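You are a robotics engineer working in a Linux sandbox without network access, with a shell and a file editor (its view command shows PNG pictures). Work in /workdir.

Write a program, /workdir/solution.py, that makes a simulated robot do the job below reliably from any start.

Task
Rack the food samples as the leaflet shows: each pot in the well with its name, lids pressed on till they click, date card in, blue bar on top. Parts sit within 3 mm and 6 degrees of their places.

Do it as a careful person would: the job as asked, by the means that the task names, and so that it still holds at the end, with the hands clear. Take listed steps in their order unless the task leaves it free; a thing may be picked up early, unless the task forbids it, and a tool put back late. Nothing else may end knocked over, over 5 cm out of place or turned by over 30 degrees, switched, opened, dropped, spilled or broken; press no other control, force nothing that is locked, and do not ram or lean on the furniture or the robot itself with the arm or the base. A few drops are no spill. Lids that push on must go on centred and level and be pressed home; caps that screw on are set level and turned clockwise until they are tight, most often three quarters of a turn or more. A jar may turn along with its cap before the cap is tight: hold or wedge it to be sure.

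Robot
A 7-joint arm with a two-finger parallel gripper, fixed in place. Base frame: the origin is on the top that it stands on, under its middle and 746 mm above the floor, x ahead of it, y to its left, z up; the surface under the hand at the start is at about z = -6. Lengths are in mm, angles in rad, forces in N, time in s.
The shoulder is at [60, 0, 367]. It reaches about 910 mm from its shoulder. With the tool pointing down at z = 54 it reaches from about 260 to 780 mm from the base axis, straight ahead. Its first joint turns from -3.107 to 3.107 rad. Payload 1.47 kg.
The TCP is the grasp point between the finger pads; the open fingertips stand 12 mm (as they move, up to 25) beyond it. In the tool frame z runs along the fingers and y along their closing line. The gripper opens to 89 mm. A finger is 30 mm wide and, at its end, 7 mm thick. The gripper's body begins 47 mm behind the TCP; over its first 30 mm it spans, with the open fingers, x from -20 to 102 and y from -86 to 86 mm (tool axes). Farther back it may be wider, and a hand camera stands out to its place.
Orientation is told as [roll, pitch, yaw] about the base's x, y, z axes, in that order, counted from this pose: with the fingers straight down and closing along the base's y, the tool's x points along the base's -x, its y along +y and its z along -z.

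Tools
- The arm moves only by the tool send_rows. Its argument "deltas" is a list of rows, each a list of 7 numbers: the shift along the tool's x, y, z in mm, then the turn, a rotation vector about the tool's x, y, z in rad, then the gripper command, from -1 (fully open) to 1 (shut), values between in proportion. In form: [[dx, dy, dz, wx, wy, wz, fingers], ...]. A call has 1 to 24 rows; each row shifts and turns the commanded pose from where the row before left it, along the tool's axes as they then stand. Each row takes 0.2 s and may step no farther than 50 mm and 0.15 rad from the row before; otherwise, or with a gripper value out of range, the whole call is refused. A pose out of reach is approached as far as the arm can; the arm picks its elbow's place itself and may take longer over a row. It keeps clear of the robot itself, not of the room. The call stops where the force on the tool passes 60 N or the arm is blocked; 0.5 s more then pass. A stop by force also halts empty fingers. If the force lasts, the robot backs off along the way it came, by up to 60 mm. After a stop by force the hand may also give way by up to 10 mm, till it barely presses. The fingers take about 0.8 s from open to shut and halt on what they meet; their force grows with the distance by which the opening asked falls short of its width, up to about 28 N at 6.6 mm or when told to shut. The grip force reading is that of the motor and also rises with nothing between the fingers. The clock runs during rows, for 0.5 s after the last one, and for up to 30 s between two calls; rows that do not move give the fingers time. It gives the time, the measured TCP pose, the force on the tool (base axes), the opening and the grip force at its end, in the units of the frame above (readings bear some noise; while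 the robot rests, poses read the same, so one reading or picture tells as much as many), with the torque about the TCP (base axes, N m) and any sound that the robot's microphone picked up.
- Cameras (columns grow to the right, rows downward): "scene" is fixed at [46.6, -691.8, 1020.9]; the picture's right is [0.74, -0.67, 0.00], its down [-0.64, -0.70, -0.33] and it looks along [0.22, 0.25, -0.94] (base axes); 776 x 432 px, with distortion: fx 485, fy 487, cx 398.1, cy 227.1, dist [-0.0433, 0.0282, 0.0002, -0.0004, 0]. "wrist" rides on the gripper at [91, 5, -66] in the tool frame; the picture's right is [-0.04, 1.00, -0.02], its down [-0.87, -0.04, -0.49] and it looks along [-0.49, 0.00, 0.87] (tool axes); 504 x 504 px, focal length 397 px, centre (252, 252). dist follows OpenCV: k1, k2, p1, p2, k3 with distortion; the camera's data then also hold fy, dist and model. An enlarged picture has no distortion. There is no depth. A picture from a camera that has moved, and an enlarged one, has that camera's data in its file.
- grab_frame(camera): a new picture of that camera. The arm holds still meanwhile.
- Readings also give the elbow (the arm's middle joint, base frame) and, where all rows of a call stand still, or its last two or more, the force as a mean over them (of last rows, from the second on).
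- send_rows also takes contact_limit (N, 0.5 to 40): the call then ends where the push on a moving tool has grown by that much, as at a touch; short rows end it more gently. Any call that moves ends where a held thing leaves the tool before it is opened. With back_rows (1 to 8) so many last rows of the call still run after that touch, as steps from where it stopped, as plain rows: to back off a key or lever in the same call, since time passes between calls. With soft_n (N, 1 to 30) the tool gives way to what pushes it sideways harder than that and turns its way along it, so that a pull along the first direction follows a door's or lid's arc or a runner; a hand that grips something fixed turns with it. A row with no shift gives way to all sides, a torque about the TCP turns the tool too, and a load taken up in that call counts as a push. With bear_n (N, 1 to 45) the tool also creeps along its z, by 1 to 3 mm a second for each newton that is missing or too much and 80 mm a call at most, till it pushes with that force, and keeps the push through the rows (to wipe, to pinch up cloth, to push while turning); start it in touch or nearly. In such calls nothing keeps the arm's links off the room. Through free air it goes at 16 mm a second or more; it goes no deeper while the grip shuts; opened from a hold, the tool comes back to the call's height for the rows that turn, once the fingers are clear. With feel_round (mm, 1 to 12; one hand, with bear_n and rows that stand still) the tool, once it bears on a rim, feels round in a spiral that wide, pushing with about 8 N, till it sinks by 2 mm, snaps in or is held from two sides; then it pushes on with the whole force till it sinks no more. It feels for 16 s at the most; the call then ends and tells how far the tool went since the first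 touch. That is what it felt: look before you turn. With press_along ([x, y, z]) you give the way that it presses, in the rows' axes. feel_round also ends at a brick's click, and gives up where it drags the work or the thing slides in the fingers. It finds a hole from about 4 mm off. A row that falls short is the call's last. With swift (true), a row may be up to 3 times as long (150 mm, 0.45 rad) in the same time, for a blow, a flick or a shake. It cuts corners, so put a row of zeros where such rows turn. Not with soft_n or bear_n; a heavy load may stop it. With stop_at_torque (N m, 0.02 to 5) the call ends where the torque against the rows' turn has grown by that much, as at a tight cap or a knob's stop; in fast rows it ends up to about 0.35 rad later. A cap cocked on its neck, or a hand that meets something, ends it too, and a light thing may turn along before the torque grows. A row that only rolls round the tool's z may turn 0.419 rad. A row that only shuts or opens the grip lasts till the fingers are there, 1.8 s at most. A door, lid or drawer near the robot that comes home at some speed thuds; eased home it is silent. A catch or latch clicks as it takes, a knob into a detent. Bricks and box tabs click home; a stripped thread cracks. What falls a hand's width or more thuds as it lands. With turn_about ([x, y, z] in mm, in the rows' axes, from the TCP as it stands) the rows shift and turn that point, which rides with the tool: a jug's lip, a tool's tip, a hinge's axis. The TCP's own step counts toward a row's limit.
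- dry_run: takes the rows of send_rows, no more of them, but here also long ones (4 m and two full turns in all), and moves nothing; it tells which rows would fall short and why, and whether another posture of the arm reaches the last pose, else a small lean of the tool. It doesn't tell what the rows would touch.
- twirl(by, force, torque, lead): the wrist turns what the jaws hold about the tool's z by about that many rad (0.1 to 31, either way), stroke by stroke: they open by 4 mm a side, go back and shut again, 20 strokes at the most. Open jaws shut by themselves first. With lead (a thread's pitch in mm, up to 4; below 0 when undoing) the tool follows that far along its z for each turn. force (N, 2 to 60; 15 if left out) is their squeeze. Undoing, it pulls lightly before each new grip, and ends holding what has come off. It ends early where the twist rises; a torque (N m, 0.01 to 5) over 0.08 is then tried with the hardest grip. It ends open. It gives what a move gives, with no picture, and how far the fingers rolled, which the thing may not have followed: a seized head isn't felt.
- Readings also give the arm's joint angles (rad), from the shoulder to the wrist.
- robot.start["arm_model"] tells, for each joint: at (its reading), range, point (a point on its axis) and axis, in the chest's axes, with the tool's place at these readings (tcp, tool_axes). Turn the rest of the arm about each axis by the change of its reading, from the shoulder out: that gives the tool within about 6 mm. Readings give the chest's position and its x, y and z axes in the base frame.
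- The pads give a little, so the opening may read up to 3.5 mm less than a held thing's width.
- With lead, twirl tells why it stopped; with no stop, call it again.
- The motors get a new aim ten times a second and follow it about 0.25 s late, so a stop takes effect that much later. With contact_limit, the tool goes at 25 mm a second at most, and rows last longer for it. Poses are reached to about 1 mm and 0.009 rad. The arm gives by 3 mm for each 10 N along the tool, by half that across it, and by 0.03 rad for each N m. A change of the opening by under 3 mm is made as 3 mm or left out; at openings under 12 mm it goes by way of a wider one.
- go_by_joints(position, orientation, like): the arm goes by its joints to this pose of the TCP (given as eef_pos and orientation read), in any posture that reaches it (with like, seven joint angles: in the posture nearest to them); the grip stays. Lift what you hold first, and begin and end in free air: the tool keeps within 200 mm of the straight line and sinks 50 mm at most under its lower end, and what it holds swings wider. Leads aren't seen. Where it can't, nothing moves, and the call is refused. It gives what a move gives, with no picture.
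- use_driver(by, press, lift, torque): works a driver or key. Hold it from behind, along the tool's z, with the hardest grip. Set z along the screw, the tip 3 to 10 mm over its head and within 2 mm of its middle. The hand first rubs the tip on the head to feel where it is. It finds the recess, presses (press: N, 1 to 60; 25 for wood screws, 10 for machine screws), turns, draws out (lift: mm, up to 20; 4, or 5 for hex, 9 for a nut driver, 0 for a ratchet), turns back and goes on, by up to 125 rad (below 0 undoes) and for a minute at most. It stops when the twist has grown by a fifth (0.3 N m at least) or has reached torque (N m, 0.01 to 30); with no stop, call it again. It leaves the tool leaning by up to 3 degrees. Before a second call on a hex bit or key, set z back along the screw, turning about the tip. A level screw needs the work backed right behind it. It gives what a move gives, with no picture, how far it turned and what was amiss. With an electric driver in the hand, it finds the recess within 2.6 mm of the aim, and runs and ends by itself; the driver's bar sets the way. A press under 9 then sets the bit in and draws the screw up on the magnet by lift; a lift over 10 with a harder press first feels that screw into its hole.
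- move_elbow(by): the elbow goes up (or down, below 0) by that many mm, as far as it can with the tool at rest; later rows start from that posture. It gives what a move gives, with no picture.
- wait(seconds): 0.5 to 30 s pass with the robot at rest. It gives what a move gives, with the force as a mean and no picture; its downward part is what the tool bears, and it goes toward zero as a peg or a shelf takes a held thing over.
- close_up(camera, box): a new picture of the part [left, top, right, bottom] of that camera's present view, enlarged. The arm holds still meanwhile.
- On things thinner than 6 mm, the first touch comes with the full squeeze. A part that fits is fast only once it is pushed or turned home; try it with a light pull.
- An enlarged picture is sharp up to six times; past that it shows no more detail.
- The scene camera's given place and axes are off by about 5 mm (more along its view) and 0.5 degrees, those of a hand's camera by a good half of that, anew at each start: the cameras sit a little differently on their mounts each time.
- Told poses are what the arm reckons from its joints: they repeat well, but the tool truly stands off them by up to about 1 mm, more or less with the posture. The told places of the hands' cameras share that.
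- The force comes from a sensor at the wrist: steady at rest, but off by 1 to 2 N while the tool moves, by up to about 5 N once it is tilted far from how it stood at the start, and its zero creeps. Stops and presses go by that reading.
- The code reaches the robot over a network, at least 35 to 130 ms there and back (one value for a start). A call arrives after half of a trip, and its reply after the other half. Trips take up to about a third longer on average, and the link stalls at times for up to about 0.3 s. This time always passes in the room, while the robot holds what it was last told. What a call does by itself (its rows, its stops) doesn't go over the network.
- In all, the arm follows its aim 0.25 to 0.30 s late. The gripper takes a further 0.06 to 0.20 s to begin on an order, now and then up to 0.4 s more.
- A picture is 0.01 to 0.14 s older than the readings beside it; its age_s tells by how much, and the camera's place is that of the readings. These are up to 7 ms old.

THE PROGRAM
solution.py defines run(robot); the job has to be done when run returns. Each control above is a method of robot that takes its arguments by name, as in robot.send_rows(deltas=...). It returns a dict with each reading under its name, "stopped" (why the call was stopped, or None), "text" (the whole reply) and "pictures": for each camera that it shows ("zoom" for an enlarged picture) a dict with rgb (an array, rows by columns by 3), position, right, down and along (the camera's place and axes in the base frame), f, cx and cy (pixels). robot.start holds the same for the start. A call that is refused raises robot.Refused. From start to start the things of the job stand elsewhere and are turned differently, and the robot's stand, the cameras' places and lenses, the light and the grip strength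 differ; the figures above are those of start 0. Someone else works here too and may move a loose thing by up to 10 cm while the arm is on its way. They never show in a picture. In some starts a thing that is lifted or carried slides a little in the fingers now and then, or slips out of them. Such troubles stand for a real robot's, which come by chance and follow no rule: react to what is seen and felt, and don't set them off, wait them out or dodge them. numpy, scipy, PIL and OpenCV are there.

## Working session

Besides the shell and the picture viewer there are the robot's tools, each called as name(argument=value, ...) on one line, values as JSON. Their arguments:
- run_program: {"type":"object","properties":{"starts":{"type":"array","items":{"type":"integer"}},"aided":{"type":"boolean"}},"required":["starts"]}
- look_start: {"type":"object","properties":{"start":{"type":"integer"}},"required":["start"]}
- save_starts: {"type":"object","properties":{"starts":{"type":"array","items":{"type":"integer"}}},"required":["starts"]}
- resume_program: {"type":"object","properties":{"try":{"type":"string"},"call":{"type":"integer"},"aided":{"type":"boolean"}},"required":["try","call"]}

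Start 0 reads:
time: 0.0
eef_pos: [116.7, -364.7, 241.9]
orientation: [0.0, 0.0, 0.0]
ft_force: [0.0, 0.0, 0.0]
wrist_torque: [0.0, 0.0, 0.0]
opening: 88.9
grasp_force: 0.1
joint angles: [-1.504, -0.216, 0.087, 2.532, 0.024, 0.824, 1.705]
elbow: [63.8, 12.0, 663.9]
chest position: [-0.1, 0.1, 367.0]
chest axes: [[1.0, 0.0, 0.0], [0.0, 1.0, 0.0], [0.0, 0.0, 1.0]]
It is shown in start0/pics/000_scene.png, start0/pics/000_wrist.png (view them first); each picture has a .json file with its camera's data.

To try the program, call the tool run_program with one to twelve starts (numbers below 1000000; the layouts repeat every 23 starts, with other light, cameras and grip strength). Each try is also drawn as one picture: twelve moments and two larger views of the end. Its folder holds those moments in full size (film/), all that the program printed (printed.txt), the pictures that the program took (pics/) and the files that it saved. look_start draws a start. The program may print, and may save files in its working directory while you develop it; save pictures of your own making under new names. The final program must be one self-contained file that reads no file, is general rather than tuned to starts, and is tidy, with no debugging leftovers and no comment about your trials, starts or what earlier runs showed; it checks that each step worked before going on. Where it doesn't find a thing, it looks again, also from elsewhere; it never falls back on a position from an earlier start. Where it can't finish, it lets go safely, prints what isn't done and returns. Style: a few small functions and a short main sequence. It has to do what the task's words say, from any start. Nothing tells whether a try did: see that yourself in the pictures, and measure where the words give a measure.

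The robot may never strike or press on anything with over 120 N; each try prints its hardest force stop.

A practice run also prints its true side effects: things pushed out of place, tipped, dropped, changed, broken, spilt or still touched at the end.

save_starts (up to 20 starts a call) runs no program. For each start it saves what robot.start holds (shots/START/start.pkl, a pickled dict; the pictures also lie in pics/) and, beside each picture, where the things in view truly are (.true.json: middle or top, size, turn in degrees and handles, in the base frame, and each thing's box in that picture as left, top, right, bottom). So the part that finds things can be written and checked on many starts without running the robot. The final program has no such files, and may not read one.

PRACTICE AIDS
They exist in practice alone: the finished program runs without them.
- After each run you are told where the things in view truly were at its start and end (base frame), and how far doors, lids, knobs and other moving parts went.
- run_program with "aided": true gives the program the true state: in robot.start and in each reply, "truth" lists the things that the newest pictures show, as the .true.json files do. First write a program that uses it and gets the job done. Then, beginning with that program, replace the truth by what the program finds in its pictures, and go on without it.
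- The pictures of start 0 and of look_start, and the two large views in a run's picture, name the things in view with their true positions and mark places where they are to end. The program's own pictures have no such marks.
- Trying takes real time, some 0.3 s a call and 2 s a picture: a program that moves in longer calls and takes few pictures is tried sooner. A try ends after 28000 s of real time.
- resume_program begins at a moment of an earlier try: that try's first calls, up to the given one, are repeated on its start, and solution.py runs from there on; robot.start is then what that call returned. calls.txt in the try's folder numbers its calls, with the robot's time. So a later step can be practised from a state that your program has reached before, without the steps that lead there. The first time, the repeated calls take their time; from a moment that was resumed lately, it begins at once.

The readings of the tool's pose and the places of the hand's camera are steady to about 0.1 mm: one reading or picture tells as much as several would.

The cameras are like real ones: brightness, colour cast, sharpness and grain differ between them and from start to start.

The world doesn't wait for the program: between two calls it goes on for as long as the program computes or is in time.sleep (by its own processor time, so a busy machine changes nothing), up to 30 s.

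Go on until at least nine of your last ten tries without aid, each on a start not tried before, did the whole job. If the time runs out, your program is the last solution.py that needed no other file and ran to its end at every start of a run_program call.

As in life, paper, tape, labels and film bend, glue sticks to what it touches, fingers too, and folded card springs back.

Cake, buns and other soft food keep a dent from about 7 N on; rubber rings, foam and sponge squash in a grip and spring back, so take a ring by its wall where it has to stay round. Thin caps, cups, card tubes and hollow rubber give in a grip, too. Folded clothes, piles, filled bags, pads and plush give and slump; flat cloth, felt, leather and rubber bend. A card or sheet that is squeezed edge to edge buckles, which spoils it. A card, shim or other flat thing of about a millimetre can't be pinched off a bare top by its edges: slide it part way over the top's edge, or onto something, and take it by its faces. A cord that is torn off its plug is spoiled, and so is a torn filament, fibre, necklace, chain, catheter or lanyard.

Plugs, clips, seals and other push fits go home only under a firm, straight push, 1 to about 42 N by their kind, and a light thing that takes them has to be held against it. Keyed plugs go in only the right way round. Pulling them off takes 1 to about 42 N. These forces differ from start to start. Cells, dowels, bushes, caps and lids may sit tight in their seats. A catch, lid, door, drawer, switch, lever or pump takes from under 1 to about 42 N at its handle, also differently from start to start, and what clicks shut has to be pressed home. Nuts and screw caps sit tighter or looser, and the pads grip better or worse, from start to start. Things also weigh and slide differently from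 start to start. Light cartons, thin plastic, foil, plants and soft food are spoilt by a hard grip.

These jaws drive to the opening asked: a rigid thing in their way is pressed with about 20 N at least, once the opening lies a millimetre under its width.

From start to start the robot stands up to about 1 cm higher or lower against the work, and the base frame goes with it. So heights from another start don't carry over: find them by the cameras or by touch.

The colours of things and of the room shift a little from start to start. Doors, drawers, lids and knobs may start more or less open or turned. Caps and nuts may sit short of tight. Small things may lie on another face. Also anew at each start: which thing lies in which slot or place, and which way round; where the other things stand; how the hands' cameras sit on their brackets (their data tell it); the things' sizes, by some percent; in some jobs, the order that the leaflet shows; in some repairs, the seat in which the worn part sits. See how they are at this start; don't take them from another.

```bash
cd /workdir; ls -laR . | head -50; cat start0/pics/*.json; nproc; python3 -c "import cv2, scipy, numpy; print(cv2.__version__, scipy.__version__, numpy.__version__)"; pip list 2>/dev/null
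```

```text
.:
total 16
drwxr-xr-x  4 agent agent 4096 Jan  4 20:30 .
drwxr-xr-x 22 root  root  4096 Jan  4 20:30 ..
drwxr-xr-x  2 agent agent 4096 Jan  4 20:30 pics
drwxr-xr-x  3 agent agent 4096 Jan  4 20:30 start0

./pics:
total 8
drwxr-xr-x 2 agent agent 4096 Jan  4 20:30 .
drwxr-xr-x 4 agent agent 4096 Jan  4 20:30 ..

./start0:
total 12
drwxr-xr-x 3 agent agent 4096 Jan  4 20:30 .
drwxr-xr-x 4 agent agent 4096 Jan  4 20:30 ..
drwxr-xr-x 2 agent agent 4096 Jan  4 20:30 pics

./start0/pics:
total 928
drwxr-xr-x 2 agent agent   4096 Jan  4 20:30 .
drwxr-xr-x 3 agent agent   4096 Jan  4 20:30 ..
-rw-r--r-- 1 agent agent    274 Jan  1  1970 000_scene.json
-rw-r--r-- 1 agent agent 534622 Jan  1  1970 000_scene.png
-rw-r--r-- 1 agent agent    196 Jan  1  1970 000_wrist.json
-rw-r--r-- 1 agent agent 396959 Jan  1  1970 000_wrist.png
{"position": [46.6, -691.8, 1020.9], "right": [0.7386, -0.6741, 0.0], "down": [-0.6357, -0.6966, -0.3327], "along": [0.2243, 0.2457, -0.943], "f": 485.0, "cx": 398.1, "cy": 227.1, "fy": 487.0, "dist": [-0.0433, 0.0282, 0.0002, -0.0004, 0], "model": "radial", "age_s": 0.053}{"position": [26.1, -359.8, 308.2], "right": [0.0385, 0.9991, 0.0177], "down": [0.8715, -0.0422, 0.4886], "along": [0.4889, -0.0033, -0.8723], "f": 397.3, "cx": 252.0, "cy": 252.0, "age_s": 0.051}2
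4.12.0 1.16.1 2.3.5
```

View /workdir/start0/pics/000_scene.png

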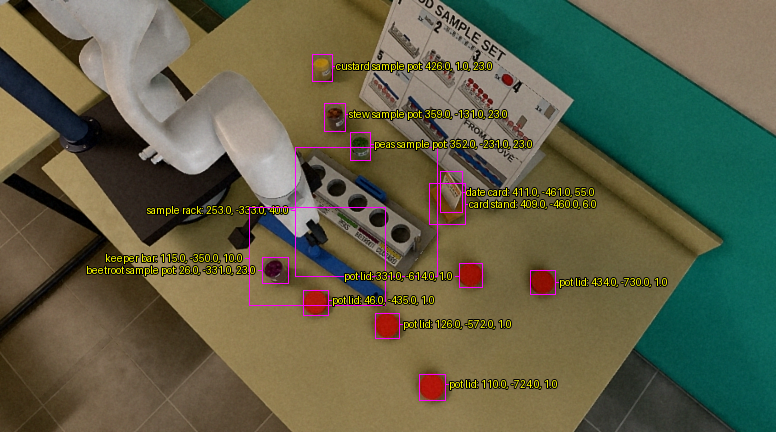

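View /workdir/start0/pics/000_wrist.png

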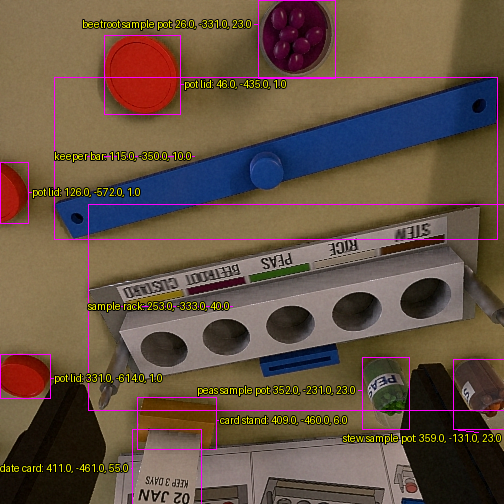

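save_starts(starts=[0,1,2,3,4,5,6,7,8,9,10,11,12,13,14,15,16,17,18,19])

```text
shots/0: start.pkl, pics/000_scene.true.json, pics/000_wrist.true.json
shots/1: start.pkl, pics/000_scene.true.json, pics/000_wrist.true.json
shots/2: start.pkl, pics/000_scene.true.json, pics/000_wrist.true.json
shots/3: start.pkl, pics/000_scene.true.json, pics/000_wrist.true.json
shots/4: start.pkl, pics/000_scene.true.json, pics/000_wrist.true.json
shots/5: start.pkl, pics/000_scene.true.json, pics/000_wrist.true.json
shots/6: start.pkl, pics/000_scene.true.json, pics/000_wrist.true.json
shots/7: start.pkl, pics/000_scene.true.json, pics/000_wrist.true.json
shots/8: start.pkl, pics/000_scene.true.json, pics/000_wrist.true.json
shots/9: start.pkl, pics/000_scene.true.json, pics/000_wrist.true.json
shots/10: start.pkl, pics/000_scene.true.json, pics/000_wrist.true.json
shots/11: start.pkl, pics/000_scene.true.json, pics/000_wrist.true.json
shots/12: start.pkl, pics/000_scene.true.json, pics/000_wrist.true.json
shots/13: start.pkl, pics/000_scene.true.json, pics/000_wrist.true.json
shots/14: start.pkl, pics/000_scene.true.json, pics/000_wrist.true.json
shots/15: start.pkl, pics/000_scene.true.json, pics/000_wrist.true.json
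shots/16: start.pkl, pics/000_scene.true.json, pics/000_wrist.true.json
shots/17: start.pkl, pics/000_scene.true.json, pics/000_wrist.true.json
shots/18: start.pkl, pics/000_scene.true.json, pics/000_wrist.true.json
shots/19: start.pkl, pics/000_scene.true.json, pics/000_wrist.true.json
```

look_start(start=1)

```text
time: 0.0
eef_pos: [301.1, 389.8, 292.6]
orientation: [0.002, 0.0, 0.0]
ft_force: [0.0, 0.0, 0.0]
wrist_torque: [0.0, 0.0, 0.0]
opening: 88.9
grasp_force: 0.0
joint angles: [0.915, -0.002, 0.101, 2.145, 0.0, 0.997, -2.124]
elbow: [87.1, 44.0, 659.8]
chest position: [-0.1, -0.1, 367.0]
chest axes: [[1.0, 0.0, 0.0], [0.0, 1.0, 0.0], [0.0, 0.0, 1.0]]
pictures: runs/002_start1/pics/000_scene.png, runs/002_start1/pics/000_wrist.png
```

```bash
cd /workdir; cat shots/0/pics/000_scene.true.json; echo; cat shots/0/pics/000_wrist.true.json; python3 -c "
import pickle
d=pickle.load(open('shots/0/start.pkl','rb'))
for k,v in d.items():
    if k=='pictures':
        for c,p in v.items(): print(c,{a:(b if a!='rgb' else b.shape) for a,b in p.items()})
    else: print(k,repr(v))
"; ls shots/0/pics
```

```text
{"time_s": 0.0, "things": [{"name": "sample rack", "centre": [253.0, -333.0, 40.0], "size": [355.0, 124.0, 92.0], "yaw": -79.0, "tilt": 0, "foot_top_z": [-6.0, 86.0], "box": [295, 147, 437, 276]}, {"name": "stew sample pot", "centre": [359.0, -131.0, 23.0], "size": [43.0, 43.0, 58.0], "yaw": 37.0, "tilt": 0, "foot_top_z": [-6.0, 52.0], "box": [324, 103, 345, 131]}, {"name": "peas sample pot", "centre": [352.0, -231.0, 23.0], "size": [43.0, 43.0, 58.0], "yaw": -46.0, "tilt": 0, "foot_top_z": [-6.0, 52.0], "box": [350, 132, 370, 160]}, {"name": "beetroot sample pot", "centre": [26.0, -331.0, 23.0], "size": [43.0, 43.0, 58.0], "yaw": -102.0, "tilt": 0, "foot_top_z":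 [-6.0, 52.0], "box": [262, 257, 288, 283]}, {"name": "custard sample pot", "centre": [426.0, 1.0, 23.0], "size": [43.0, 43.0, 58.0], "yaw": 34.0, "tilt": 0, "foot_top_z": [-6.0, 52.0], "box": [312, 54, 332, 81]}, {"name": "date card", "centre": [411.0, -461.0, 55.0], "size": [58.0, 3.0, 113.0], "yaw": -103.0, "tilt": 3, "foot_top_z": [-2.0, 111.0], "box": [440, 171, 462, 212]}, {"name": "keeper bar", "centre": [115.0, -350.0, 10.0], "size": [351.0, 33.0, 32.0], "yaw": -77.0, "tilt": 0, "foot_top_z": [-6.0, 26.0], "box": [249, 207, 385, 305]}, {"name": "pot lid", "centre": [46.0, -435.0, 1.0], "size": [50.0, 50.0, 14.0], "yaw": -53.0, "tilt": 0, "foot_top_z": [-6.0, 8.0], "box": [303, 290, 328, 315]}, {"name": "pot lid", "centre": [331.0, -614.0, 1.0], "size": [50.0, 50.0, 14.0], "yaw": -14.0, "tilt": 0, "foot_top_z": [-6.0, 8.0], "box": [459, 263, 482, 287]}, {"name": "pot lid", "centre": [126.0, -572.0, 1.0], "size": [50.0, 50.0, 14.0], "yaw": -23.0, "tilt": 0, "foot_top_z": [-6.0, 8.0], "box": [375, 313, 399, 338]}, {"name": "pot lid", "centre": [434.0, -730.0, 1.0], "size": [50.0, 50.0, 14.0], "yaw": -56.0, "tilt": 0, "foot_top_z": [-6.0, 8.0], "box": [530, 270, 555, 294]}, {"name": "pot lid", "centre": [110.0, -724.0, 1.0], "size": [50.0, 50.0, 14.0], "yaw": 114.0, "tilt": 0, "foot_top_z": [-6.0, 8.0], "box": [419, 374, 445, 400]}, {"name": "card stand", "centre": [409.0, -460.0, 6.0], "size": [83.0, 45.0, 25.0], "yaw": -103.0, "tilt": 0, "foot_top_z": [-6.0, 19.0], "box": [429, 183, 465, 224]}]}
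{"time_s": 0.0, "things": [{"name": "sample rack", "centre": [253.0, -333.0, 40.0], "size": [355.0, 124.0, 92.0], "yaw": -79.0, "tilt": 0, "foot_top_z": [-6.0, 86.0], "box": [88, 204, 504, 410]}, {"name": "stew sample pot", "centre": [359.0, -131.0, 23.0], "size": [43.0, 43.0, 58.0], "yaw": 37.0, "tilt": 0, "foot_top_z": [-6.0, 52.0], "box": [453, 359, 504, 429]}, {"name": "peas sample pot", "centre": [352.0, -231.0, 23.0], "size": [43.0, 43.0, 58.0], "yaw": -46.0, "tilt": 0, "foot_top_z": [-6.0, 52.0], "box": [362, 357, 409, 429]}, {"name": "beetroot sample pot", "centre": [26.0, -331.0, 23.0], "size": [43.0, 43.0, 58.0], "yaw": -102.0, "tilt": 0, "foot_top_z": [-6.0, 52.0], "box": [258, 0, 335, 78]}, {"name": "custard sample pot", "centre": [426.0, 1.0, 23.0], "size": [43.0, 43.0, 58.0], "yaw": 34.0, "tilt": 0, "foot_top_z": [-6.0, 52.0]}, {"name": "date card", "centre": [411.0, -461.0, 55.0], "size": [58.0, 3.0, 113.0], "yaw": -103.0, "tilt": 3, "foot_top_z": [-2.0, 111.0], "box": [132, 429, 201, 504]}, {"name": "keeper bar", "centre": [115.0, -350.0, 10.0], "size": [351.0, 33.0, 32.0], "yaw": -77.0, "tilt": 0, "foot_top_z": [-6.0, 26.0], "box": [54, 77, 497, 239]}, {"name": "pot lid", "centre": [46.0, -435.0, 1.0], "size": [50.0, 50.0, 14.0], "yaw": -53.0, "tilt": 0, "foot_top_z": [-6.0, 8.0], "box": [104, 35, 180, 114]}, {"name": "pot lid", "centre": [331.0, -614.0, 1.0], "size": [50.0, 50.0, 14.0], "yaw": -14.0, "tilt": 0, "foot_top_z": [-6.0, 8.0], "box": [0, 354, 50, 398]}, {"name": "pot lid", "centre": [126.0, -572.0, 1.0], "size": [50.0, 50.0, 14.0], "yaw": -23.0, "tilt": 0, "foot_top_z": [-6.0, 8.0], "box": [0, 162, 28, 223]}, {"name": "pot lid", "centre": [434.0, -730.0, 1.0], "size": [50.0, 50.0, 14.0], "yaw": -56.0, "tilt": 0, "foot_top_z": [-6.0, 8.0]}, {"name":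 "pot lid", "centre": [110.0, -724.0, 1.0], "size": [50.0, 50.0, 14.0], "yaw": 114.0, "tilt": 0, "foot_top_z": [-6.0, 8.0]}, {"name": "card stand", "centre": [409.0, -460.0, 6.0], "size": [83.0, 45.0, 25.0], "yaw": -103.0, "tilt": 0, "foot_top_z": [-6.0, 19.0], "box": [137, 397, 216, 449]}]}stopped None
text 'time: 0.0\neef_pos: [116.7, -364.7, 241.9]\norientation: [0.0, 0.0, 0.0]\nft_force: [0.0, 0.0, 0.0]\nwrist_torque: [0.0, 0.0, 0.0]\nopening: 88.9\ngrasp_force: 0.1\njoint angles: [-1.504, -0.216, 0.087, 2.532, 0.024, 0.824, 1.705]\nelbow: [63.8, 12.0, 663.9]\nchest position: [-0.1, 0.1, 367.0]\nchest axes: [[1.0, 0.0, 0.0], [0.0, 1.0, 0.0], [0.0, 0.0, 1.0]]'
time 0.0
eef_pos [116.7, -364.7, 241.9]
orientation [0.0, 0.0, 0.0]
ft_force [0.0, 0.0, 0.0]
wrist_torque [0.0, 0.0, 0.0]
opening 88.9
grasp_force 0.1
joint angles [-1.504, -0.216, 0.087, 2.532, 0.024, 0.824, 1.705]
elbow [63.8, 12.0, 663.9]
chest position [-0.1, 0.1, 367.0]
chest axes [[1.0, 0.0, 0.0], [0.0, 1.0, 0.0], [0.0, 0.0, 1.0]]
scene {'position': array([  46.6, -691.8, 1020.9]), 'right': array([ 0.7386, -0.6741,  0.    ]), 'down': array([-0.6357, -0.6966, -0.3327]), 'along': array([ 0.2243,  0.2457, -0.943 ]), 'f': 485.0, 'cx': 398.1, 'cy': 227.1, 'fy': 487.0, 'dist': array([-0.0433,  0.0282,  0.0002, -0.0004,  0.    ]), 'model': 'radial', 'age_s': 0.053, 'rgb': (432, 776, 3)}
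wrist {'position': array([  26.1, -359.8,  308.2]), 'right': array([0.0385, 0.9991, 0.0177]), 'down': array([ 0.8715, -0.0422,  0.4886]), 'along': array([ 0.4889, -0.0033, -0.8723]), 'f': 397.3, 'cx': 252.0, 'cy': 252.0, 'age_s': 0.051, 'rgb': (504, 504, 3)}
arm_model {'at': [-1.5043, -0.21555, 0.08692, 2.53212, 0.02531, 0.82414, 1.70466], 'range': [[-3.05433, 3.05433], [-2.02458, 2.05949], [-3.05433, 3.05433], [-0.05236, 3.15905], [-3.05433, 3.05433], [-1.65806, 3.10669], [-3.05433, 3.05433]], 'point': [[60.0, 0.0, 0.0], [60.0, 0.0, 0.0], [55.8, 62.5, 286.3], [63.8, 11.9, 297.4], [106.4, -289.2, 121.8], [106.4, -289.2, 121.8], [116.6, -364.5, 24.8]], 'axis': [[0.0, 0.0, 1.0], [0.9978, 0.0664, 0.0], [-0.0142, 0.2135, 0.9768], [0.9884, 0.1507, -0.0186], [0.0982, -0.7276, -0.679], [0.991, 0.1338, 0.0], [0.0, -0.0002, -1.0]], 'slides': [False, False, False, False, False, False, False], 'tcp': [116.6, -364.6, -125.0], 'tool_axes': [[-1.0, -0.0003, 0.0], [-0.0003, 1.0, -0.0002], [0.0, -0.0002, -1.0]]}
000_scene.json
000_scene.png
000_scene.true.json
000_wrist.json
000_wrist.png
000_wrist.true.json
```

View /workdir/runs/002_start1/pics/000_scene.png

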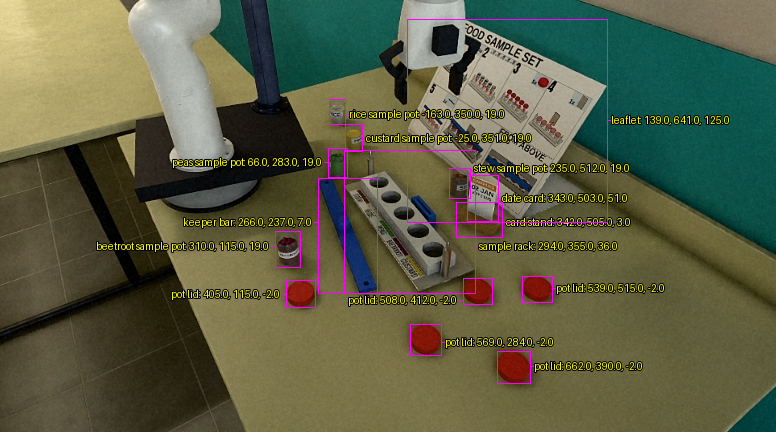

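View /workdir/runs/002_start1/pics/000_wrist.png

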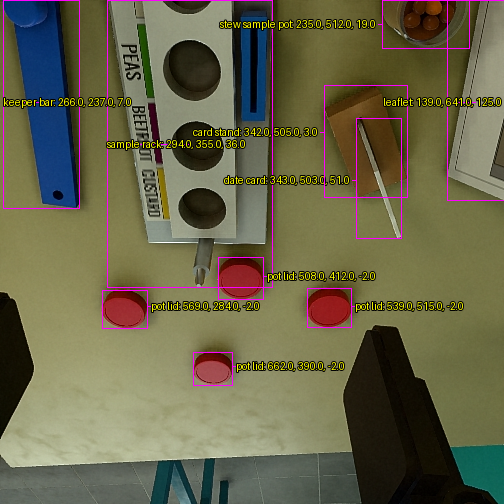

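save_starts(starts=[20,21,22,23,24,25,26,27,28,29,30,31,32,33,34,35,36,37,38,39])

```text
shots/20: start.pkl, pics/000_scene.true.json, pics/000_wrist.true.json
shots/21: start.pkl, pics/000_scene.true.json, pics/000_wrist.true.json
shots/22: start.pkl, pics/000_scene.true.json, pics/000_wrist.true.json
shots/23: start.pkl, pics/000_scene.true.json, pics/000_wrist.true.json
shots/24: start.pkl, pics/000_scene.true.json, pics/000_wrist.true.json
shots/25: start.pkl, pics/000_scene.true.json, pics/000_wrist.true.json
shots/26: start.pkl, pics/000_scene.true.json, pics/000_wrist.true.json
shots/27: start.pkl, pics/000_scene.true.json, pics/000_wrist.true.json
shots/28: start.pkl, pics/000_scene.true.json, pics/000_wrist.true.json
shots/29: start.pkl, pics/000_scene.true.json, pics/000_wrist.true.json
shots/30: start.pkl, pics/000_scene.true.json, pics/000_wrist.true.json
shots/31: start.pkl, pics/000_scene.true.json, pics/000_wrist.true.json
shots/32: start.pkl, pics/000_scene.true.json, pics/000_wrist.true.json
shots/33: start.pkl, pics/000_scene.true.json, pics/000_wrist.true.json
shots/34: start.pkl, pics/000_scene.true.json, pics/000_wrist.true.json
shots/35: start.pkl, pics/000_scene.true.json, pics/000_wrist.true.json
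shots/36: start.pkl, pics/000_scene.true.json, pics/000_wrist.true.json
shots/37: start.pkl, pics/000_scene.true.json, pics/000_wrist.true.json
shots/38: start.pkl, pics/000_scene.true.json, pics/000_wrist.true.json
shots/39: start.pkl, pics/000_scene.true.json, pics/000_wrist.true.json
```

```bash
cd /workdir; mkdir -p dev; cat > dev/survey.py <<'E'
import pickle, json, numpy as np, cv2
ims=[];ws=[]
for s in range(40):
    d=pickle.load(open(f'shots/{s}/start.pkl','rb'))
    th={}
    for c in ('scene','wrist'):
        for t in json.load(open(f'shots/{s}/pics/000_{c}.true.json'))['things']:
            th[(t['name'],tuple(t['centre']))]=t
    p=d['pictures']['scene']
    print('==',s,d['eef_pos'],d['orientation'],d['joint angles'],'cam',p['position'],p['f'],p['rgb'].shape,d['pictures']['wrist']['f'])
    if s<4 or s in (23,24):
      for k in sorted(th):
        t=th[k]; print('   ',t['name'],t['centre'],t['size'],t['yaw'],t['tilt'],t['foot_top_z'],round(np.hypot(*t['centre'][:2])))
    ims.append(p['rgb']);ws.append(d['pictures']['wrist']['rgb'])
for k in range(4):
    m=np.vstack([np.hstack(ims[k*6+i*2:k*6+i*2+2]) for i in range(3)])
    cv2.imwrite(f'dev/sc{k}.png',m[...,::-1])
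E
python3 dev/survey.py
```

```text
== 0 [116.7, -364.7, 241.9] [0.0, 0.0, 0.0] [-1.504, -0.216, 0.087, 2.532, 0.024, 0.824, 1.705] cam [  46.6 -691.8 1020.9] 485.0 (432, 776, 3) 397.3
    beetroot sample pot [26.0, -331.0, 23.0] [43.0, 43.0, 58.0] -102.0 0 [-6.0, 52.0] 332
    card stand [409.0, -460.0, 6.0] [83.0, 45.0, 25.0] -103.0 0 [-6.0, 19.0] 616
    custard sample pot [426.0, 1.0, 23.0] [43.0, 43.0, 58.0] 34.0 0 [-6.0, 52.0] 426
    date card [411.0, -461.0, 55.0] [58.0, 3.0, 113.0] -103.0 3 [-2.0, 111.0] 618
    keeper bar [115.0, -350.0, 10.0] [351.0, 33.0, 32.0] -77.0 0 [-6.0, 26.0] 368
    peas sample pot [352.0, -231.0, 23.0] [43.0, 43.0, 58.0] -46.0 0 [-6.0, 52.0] 421
    pot lid [46.0, -435.0, 1.0] [50.0, 50.0, 14.0] -53.0 0 [-6.0, 8.0] 437
    pot lid [110.0, -724.0, 1.0] [50.0, 50.0, 14.0] 114.0 0 [-6.0, 8.0] 732
    pot lid [126.0, -572.0, 1.0] [50.0, 50.0, 14.0] -23.0 0 [-6.0, 8.0] 586
    pot lid [331.0, -614.0, 1.0] [50.0, 50.0, 14.0] -14.0 0 [-6.0, 8.0] 698
    pot lid [434.0, -730.0, 1.0] [50.0, 50.0, 14.0] -56.0 0 [-6.0, 8.0] 849
    sample rack [253.0, -333.0, 40.0] [355.0, 124.0, 92.0] -79.0 0 [-6.0, 86.0] 418
    stew sample pot [359.0, -131.0, 23.0] [43.0, 43.0, 58.0] 37.0 0 [-6.0, 52.0] 382
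== 1 [301.1, 389.8, 292.6] [0.002, 0.0, 0.0] [0.915, -0.002, 0.101, 2.145, 0.0, 0.997, -2.124] cam [993.1  55.1 674.4] 491.3 (432, 776, 3) 433.7
    beetroot sample pot [310.0, 115.0, 19.0] [42.0, 42.0, 56.0] 87.0 0 [-9.0, 48.0] 331
    card stand [342.0, 505.0, 3.0] [81.0, 44.0, 24.0] 32.0 0 [-9.0, 15.0] 610
    custard sample pot [-25.0, 351.0, 19.0] [42.0, 42.0, 56.0] 128.0 0 [-9.0, 48.0] 352
    date card [343.0, 503.0, 51.0] [56.0, 3.0, 111.0] 32.0 3 [-5.0, 106.0] 609
    keeper bar [266.0, 237.0, 7.0] [342.0, 32.0, 31.0] -2.0 0 [-9.0, 22.0] 356
    leaflet [139.0, 641.0, 125.0] [423.0, 194.0, 267.0] 11.0 0 [-9.0, 258.0] 656
    peas sample pot [66.0, 283.0, 19.0] [42.0, 42.0, 56.0] -46.0 0 [-9.0, 48.0] 291
    pot lid [405.0, 115.0, -2.0] [49.0, 49.0, 14.0] -101.0 0 [-9.0, 5.0] 421
    pot lid [508.0, 412.0, -2.0] [49.0, 49.0, 14.0] 46.0 0 [-9.0, 5.0] 654
    pot lid [539.0, 515.0, -2.0] [49.0, 49.0, 14.0] 88.0 0 [-9.0, 5.0] 745
    pot lid [569.0, 284.0, -2.0] [49.0, 49.0, 14.0] -96.0 0 [-9.0, 5.0] 636
    pot lid [662.0, 390.0, -2.0] [49.0, 49.0, 14.0] -147.0 0 [-9.0, 5.0] 768
    rice sample pot [-163.0, 350.0, 19.0] [42.0, 42.0, 56.0] 47.0 0 [-9.0, 48.0] 386
    sample rack [294.0, 355.0, 36.0] [346.0, 121.0, 89.0] 6.0 0 [-9.0, 81.0] 461
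    stew sample pot [235.0, 512.0, 19.0] [42.0, 42.0, 56.0] 119.0 0 [-9.0, 48.0] 563
== 2 [262.9, -446.9, 312.6] [0.0, 0.0, 0.0] [-1.107, 0.084, -0.038, 1.983, 0.003, 1.075, 1.995] cam [-179.5 -391.6  976.2] 594.9 (432, 776, 3) 413.0
    beetroot sample pot [108.0, -248.0, 23.0] [43.0, 43.0, 58.0] -74.0 0 [-6.0, 52.0] 270
    card stand [319.0, -550.0, 6.0] [83.0, 46.0, 25.0] -94.0 0 [-6.0, 19.0] 636
    custard sample pot [201.0, -103.0, 23.0] [43.0, 43.0, 58.0] -81.0 0 [-6.0, 52.0] 226
    date card [321.0, -550.0, 55.0] [58.0, 3.0, 114.0] -94.0 3 [-2.0, 112.0] 637
    keeper bar [11.0, -497.0, 10.0] [352.0, 33.0, 32.0] -106.0 0 [-6.0, 26.0] 497
    leaflet [501.0, -297.0, 131.0] [434.0, 199.0, 274.0] -98.0 0 [-6.0, 268.0] 582
    peas sample pot [315.0, -300.0, 23.0] [43.0, 43.0, 58.0] -69.0 0 [-6.0, 52.0] 435
    pot lid [54.0, -625.0, 1.0] [50.0, 50.0, 14.0] 96.0 0 [-6.0, 8.0] 627
    pot lid [147.0, -764.0, 1.0] [50.0, 50.0, 14.0] 53.0 0 [-6.0, 8.0] 778
    pot lid [280.0, -643.0, 1.0] [50.0, 50.0, 14.0] -123.0 0 [-6.0, 8.0] 701
    pot lid [343.0, -391.0, 1.0] [50.0, 50.0, 14.0] 61.0 0 [-6.0, 8.0] 520
    pot lid [346.0, -720.0, 1.0] [50.0, 50.0, 14.0] -61.0 0 [-6.0, 8.0] 799
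    rice sample pot [345.0, -162.0, 23.0] [43.0, 43.0, 58.0] 45.0 0 [-6.0, 52.0] 381
    sample rack [202.0, -401.0, 40.0] [356.0, 124.0, 92.0] -92.0 0 [-6.0, 86.0] 449
    stew sample pot [75.0, -154.0, 23.0] [43.0, 43.0, 58.0] -6.0 0 [-6.0, 52.0] 171
== 3 [441.8, -137.0, 338.7] [-0.004, -0.001, -0.003] [-1.862, -0.881, 1.162, 2.18, 0.794, 1.454, 2.142] cam [ 308.8 -998.   609.7] 583.2 (432, 776, 3) 393.8
    beetroot sample pot [329.0, 150.0, 22.0] [43.0, 43.0, 58.0] 142.0 0 [-7.0, 50.0] 362
    card stand [623.0, -92.0, 5.0] [82.0, 45.0, 25.0] -40.0 0 [-7.0, 18.0] 630
    custard sample pot [236.0, -22.0, 22.0] [43.0, 43.0, 58.0] -62.0 0 [-7.0, 50.0] 237
    date card [621.0, -94.0, 53.0] [58.0, 3.0, 113.0] -40.0 3 [-3.0, 110.0] 628
    keeper bar [396.0, -187.0, 9.0] [349.0, 33.0, 32.0] -45.0 0 [-7.0, 25.0] 438
    leaflet [647.0, 106.0, 129.0] [431.0, 198.0, 273.0] -46.0 0 [-7.0, 265.0] 656
    peas sample pot [223.0, -158.0, 22.0] [43.0, 43.0, 58.0] 110.0 0 [-7.0, 50.0] 273
    pot lid [311.0, -211.0, 0.0] [50.0, 50.0, 14.0] 97.0 0 [-7.0, 7.0] 376
    pot lid [341.0, -335.0, 0.0] [50.0, 50.0, 14.0] 78.0 0 [-7.0, 7.0] 478
    pot lid [515.0, -366.0, 0.0] [50.0, 50.0, 14.0] -150.0 0 [-7.0, 7.0] 632
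    pot lid [604.0, -424.0, 0.0] [50.0, 50.0, 14.0] -155.0 0 [-7.0, 7.0] 738
    pot lid [681.0, -372.0, 0.0] [50.0, 50.0, 14.0] 87.0 0 [-7.0, 7.0] 776
    rice sample pot [260.0, 178.0, 22.0] [43.0, 43.0, 58.0] 22.0 0 [-7.0, 50.0] 315
    sample rack [456.0, -108.0, 39.0] [353.0, 123.0, 91.0] -46.0 0 [-7.0, 84.0] 469
    stew sample pot [447.0, 88.0, 22.0] [43.0, 43.0, 58.0] -95.0 0 [-7.0, 50.0] 456
== 4 [360.4, -291.8, 311.2] [0.0, 0.0, 0.0] [-0.827, -0.15, 0.054, 2.253, 0.01, 1.038, 2.363] cam [ -440.2 -1312.3  1280.3] 594.9 (432, 776, 3) 419.6
== 5 [462.2, 19.5, 276.1] [0.0, 0.0, 0.0] [1.414, -0.569, -1.248, 2.33, -0.611, 1.098, -2.611] cam [ 668.3   36.3 1063.6] 413.4 (432, 776, 3) 399.2
== 6 [445.3, -126.5, 334.0] [0.0, 0.0, 0.0] [-1.854, -0.909, 1.173, 2.183, 0.819, 1.468, 2.149] cam [ -40.  -403.6 1077.7] 410.4 (432, 776, 3) 434.2
== 7 [466.3, 259.7, 292.1] [0.0, 0.0, -0.002] [0.229, 0.082, 0.349, 2.053, -0.033, 1.012, -2.546] cam [ 194.8 -353.  1030.6] 471.0 (432, 776, 3) 381.0
== 8 [192.5, -392.2, 346.9] [0.0, 0.0, 0.002] [-1.33, -0.197, 0.079, 2.194, 0.016, 1.145, 1.881] cam [ -49.3 -937.1  851.1] 449.7 (432, 776, 3) 447.7
== 9 [429.4, 317.8, 327.2] [0.0, 0.0, 0.0] [0.588, 0.059, 0.124, 1.97, -0.009, 1.112, -2.424] cam [ 582.9  -27.8 1036.1] 426.4 (432, 776, 3) 411.3
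== 10 [420.1, -298.2, 279.8] [0.0, 0.0, 0.0] [-0.538, 0.045, -0.157, 2.129, 0.009, 0.967, 2.442] cam [ 454.8 -684.2 1366.9] 594.9 (432, 776, 3) 398.3
== 11 [399.6, 126.3, 265.4] [0.0, 0.0, 0.0] [1.241, -0.424, -0.848, 2.503, -0.386, 0.965, -2.475] cam [ 386.7  -19.7 1103.6] 438.6 (432, 776, 3) 464.2
== 12 [40.8, 393.0, 347.9] [0.004, 0.002, 0.002] [1.501, -0.272, 0.106, 2.262, 0.033, 1.148, -1.553] cam [ 311.2  -50.6 1055.2] 570.6 (432, 776, 3) 482.3
== 13 [443.6, 297.1, 306.8] [0.0, 0.0, 0.0] [0.471, 0.073, 0.192, 2.016, -0.016, 1.054, -2.471] cam [ 259.5 -355.  1103.8] 446.8 (432, 776, 3) 423.8
== 14 [411.0, -26.1, 326.5] [0.0, 0.0, 0.0] [1.18, -0.859, -0.997, 2.381, -0.705, 1.381, -2.592] cam [  18.3 -359.9 1098. ] 467.4 (432, 776, 3) 414.4
== 15 [179.2, 378.0, 344.3] [0.0, 0.0, 0.0] [1.143, -0.257, 0.113, 2.255, 0.031, 1.141, -1.902] cam [ 298.2  423.3 1122.4] 316.0 (432, 776, 3) 474.5
== 16 [416.3, 334.9, 331.3] [0.0, 0.0, 0.0] [0.63, 0.061, 0.127, 1.957, -0.009, 1.124, -2.381] cam [1185.7  295.3  616.7] 500.7 (432, 776, 3) 453.3
== 17 [451.2, 285.7, 281.2] [0.0, 0.0, 0.0] [0.342, 0.101, 0.297, 2.063, -0.035, 0.983, -2.485] cam [ 883.  -455.8  842.3] 443.0 (432, 776, 3) 443.6
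== 18 [462.1, 24.9, 290.5] [0.0, 0.0, 0.0] [1.306, -0.466, -1.143, 2.32, -0.482, 1.079, -2.693] cam [ 120.6  294.1 1099.1] 588.4 (432, 776, 3) 468.6
== 19 [274.4, -358.7, 246.7] [0.0, 0.0, 0.0] [-1.075, -0.063, 0.042, 2.36, 0.003, 0.845, 2.107] cam [ 200.7 -591.  1085.8] 436.4 (432, 776, 3) 481.0
== 20 [336.7, -273.8, 274.8] [0.0, 0.0, 0.0] [-0.86, -0.204, 0.077, 2.416, 0.019, 0.929, 2.346] cam [ 286.4 -221.2 1083.6] 569.5 (432, 776, 3) 447.3
== 21 [119.8, -352.1, 256.9] [0.002, 0.0, 0.0] [-1.508, -0.284, 0.105, 2.546, 0.038, 0.881, 1.709] cam [-192.7 -546.1 1355.7] 583.2 (432, 776, 3) 396.9
== 22 [374.1, 146.8, 309.1] [0.002, 0.002, -0.002] [0.997, -0.461, -0.511, 2.478, -0.246, 1.084, -2.491] cam [ 600.9  149.5 1098.2] 367.7 (432, 776, 3) 412.8
== 23 [489.4, -211.3, 333.8] [-0.001, 0.0, 0.0] [-0.284, 0.026, -0.176, 1.991, 0.005, 1.124, 2.679] cam [  20.8 -293.7 1059.6] 589.0 (432, 776, 3) 392.6
    beetroot sample pot [26.0, -331.0, 23.0] [43.0, 43.0, 58.0] -102.0 0 [-6.0, 52.0] 332
    card stand [409.0, -460.0, 6.0] [83.0, 45.0, 25.0] -103.0 0 [-6.0, 19.0] 616
    custard sample pot [426.0, 1.0, 23.0] [43.0, 43.0, 58.0] 34.0 0 [-6.0, 52.0] 426
    date card [412.0, -461.0, 55.0] [58.0, 3.0, 113.0] -103.0 3 [-2.0, 111.0] 618
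    keeper bar [115.0, -350.0, 10.0] [351.0, 33.0, 32.0] -77.0 0 [-6.0, 26.0] 368
    leaflet [560.0, -321.0, 131.0] [433.0, 199.0, 274.0] -86.0 0 [-6.0, 268.0] 645
    peas sample pot [352.0, -231.0, 23.0] [43.0, 43.0, 58.0] -46.0 0 [-6.0, 52.0] 421
    pot lid [46.0, -435.0, 1.0] [50.0, 50.0, 14.0] -53.0 0 [-6.0, 8.0] 437
    pot lid [111.0, -724.0, 1.0] [50.0, 50.0, 14.0] 114.0 0 [-6.0, 8.0] 732
    pot lid [126.0, -572.0, 1.0] [50.0, 50.0, 14.0] -23.0 0 [-6.0, 8.0] 586
    pot lid [331.0, -614.0, 1.0] [50.0, 50.0, 14.0] -14.0 0 [-6.0, 8.0] 698
    pot lid [434.0, -730.0, 1.0] [50.0, 50.0, 14.0] -56.0 0 [-6.0, 8.0] 849
    rice sample pot [192.0, -103.0, 23.0] [43.0, 43.0, 58.0] -99.0 0 [-6.0, 52.0] 218
    sample rack [253.0, -333.0, 40.0] [355.0, 124.0, 92.0] -79.0 0 [-6.0, 86.0] 418
    stew sample pot [359.0, -131.0, 23.0] [43.0, 43.0, 58.0] 37.0 0 [-6.0, 52.0] 382
== 24 [293.0, 307.8, 341.5] [0.0, 0.0, 0.0] [0.782, -0.291, 0.127, 2.295, 0.04, 1.134, -2.253] cam [949.9  54.2 732.1] 538.4 (432, 776, 3) 469.5
    beetroot sample pot [310.0, 115.0, 19.0] [42.0, 42.0, 56.0] 87.0 0 [-9.0, 48.0] 331
    card stand [342.0, 505.0, 3.0] [81.0, 44.0, 24.0] 32.0 0 [-9.0, 15.0] 610
    custard sample pot [-25.0, 351.0, 19.0] [42.0, 42.0, 56.0] 128.0 0 [-9.0, 48.0] 352
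    date card [343.0, 503.0, 51.0] [56.0, 3.0, 111.0] 32.0 3 [-5.0, 106.0] 609
    keeper bar [266.0, 237.0, 7.0] [342.0, 32.0, 31.0] -2.0 0 [-9.0, 22.0] 356
    leaflet [140.0, 641.0, 125.0] [423.0, 194.0, 267.0] 11.0 0 [-9.0, 258.0] 656
    peas sample pot [66.0, 283.0, 19.0] [42.0, 42.0, 56.0] -46.0 0 [-9.0, 48.0] 291
    pot lid [405.0, 115.0, -2.0] [49.0, 49.0, 14.0] -101.0 0 [-9.0, 5.0] 421
    pot lid [508.0, 412.0, -2.0] [49.0, 49.0, 14.0] 46.0 0 [-9.0, 5.0] 654
    pot lid [539.0, 515.0, -2.0] [49.0, 49.0, 14.0] 88.0 0 [-9.0, 5.0] 745
    pot lid [570.0, 283.0, -2.0] [49.0, 49.0, 14.0] -96.0 0 [-9.0, 5.0] 636
    pot lid [662.0, 390.0, -2.0] [49.0, 49.0, 14.0] -147.0 0 [-9.0, 5.0] 768
    rice sample pot [-163.0, 350.0, 19.0] [42.0, 42.0, 56.0] 47.0 0 [-9.0, 48.0] 386
    sample rack [294.0, 355.0, 36.0] [346.0, 121.0, 89.0] 6.0 0 [-9.0, 81.0] 461
    stew sample pot [236.0, 512.0, 19.0] [42.0, 42.0, 56.0] 119.0 0 [-9.0, 48.0] 564
== 25 [-121.2, -457.9, 321.8] [0.0, 0.0, 0.0] [-1.901, 0.082, -0.049, 1.96, 0.005, 1.101, 1.19] cam [ -69.6 -549.7 1027.7] 446.5 (432, 776, 3) 387.3
== 26 [251.8, -286.5, 268.4] [0.0, 0.0, 0.0] [-1.052, -0.351, 0.068, 2.569, 0.03, 0.923, 2.136] cam [ 437.  -427.7 1043.3] 514.5 (432, 776, 3) 409.4
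== 27 [459.9, -53.7, 287.0] [0.0, 0.0, 0.0] [-1.663, -0.909, 1.264, 2.276, 0.88, 1.353, 2.316] cam [ 118.6 -352.  1037.3] 571.7 (432, 776, 3) 474.3
== 28 [103.1, 389.1, 357.7] [0.002, 0.0, 0.002] [1.337, -0.284, 0.112, 2.244, 0.035, 1.178, -1.712] cam [ 606.7   24.1 1076.7] 478.5 (432, 776, 3) 447.3
== 29 [431.7, -165.6, 352.0] [0.0, 0.002, 0.0] [-0.946, -0.255, 0.483, 2.203, 0.127, 1.169, 2.615] cam [ -78.2 -387.6 1069.7] 444.7 (432, 776, 3) 451.2
== 30 [462.6, -16.9, 265.9] [0.0, 0.0, -0.002] [1.421, -0.712, -1.309, 2.33, -0.759, 1.161, -2.59] cam [ 239.7 -132.8 1083.2] 347.6 (432, 776, 3) 457.9
== 31 [174.5, -346.4, 328.1] [0.0, 0.001, 0.0] [-1.356, -0.354, 0.096, 2.391, 0.037, 1.105, 1.859] cam [  30.4 -686.4 1005.7] 389.8 (432, 776, 3) 412.3
== 32 [203.8, 358.6, 313.4] [-0.002, 0.0, 0.0] [1.068, -0.262, 0.113, 2.353, 0.033, 1.052, -1.981] cam [ 567.8    1.8 1047. ] 395.8 (432, 776, 3) 389.7
== 33 [460.4, 43.8, 260.6] [0.0, 0.0, 0.0] [1.522, -0.595, -1.306, 2.351, -0.663, 1.073, -2.517] cam [ 217.7 -610.3 1014.2] 467.6 (432, 776, 3) 436.8
== 34 [463.1, 2.4, 334.2] [0.0, 0.0, 0.0] [1.515, 1.103, -1.997, 2.169, 0.949, 1.621, 2.367] cam [1348.8 -430.1  873.4] 583.2 (432, 776, 3) 451.0
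== 35 [104.3, 455.9, 320.5] [0.0, 0.0, 0.002] [1.372, -0.03, 0.101, 2.094, 0.003, 1.077, -1.672] cam [ 688.1  -67.6 1359.9] 536.0 (432, 776, 3) 458.5
== 36 [346.1, -364.9, 266.5] [0.0, 0.0, 0.002] [-0.881, 0.051, -0.026, 2.164, 0.002, 0.927, 2.232] cam [ 551.5 -332.4 1106. ] 403.2 (432, 776, 3) 481.0
== 37 [471.4, -224.5, 347.7] [0.0, 0.0, 0.002] [-0.538, -0.016, 0.037, 2.0, 0.0, 1.157, 2.641] cam [ -349.  -1235.5   820.5] 577.4 (432, 776, 3) 422.4
== 38 [392.0, 19.3, 352.0] [-0.002, -0.002, 0.0] [1.33, -0.97, -0.916, 2.368, -0.717, 1.518, -2.398] cam [ 362.9  567.2 1097.3] 425.7 (432, 776, 3) 450.4
== 39 [479.2, 54.5, 323.1] [-0.002, 0.0, 0.0] [1.613, -0.667, -1.248, 2.171, -0.658, 1.286, -2.484] cam [ 426.6  157.1 1073.2] 473.8 (432, 776, 3) 478.2
```

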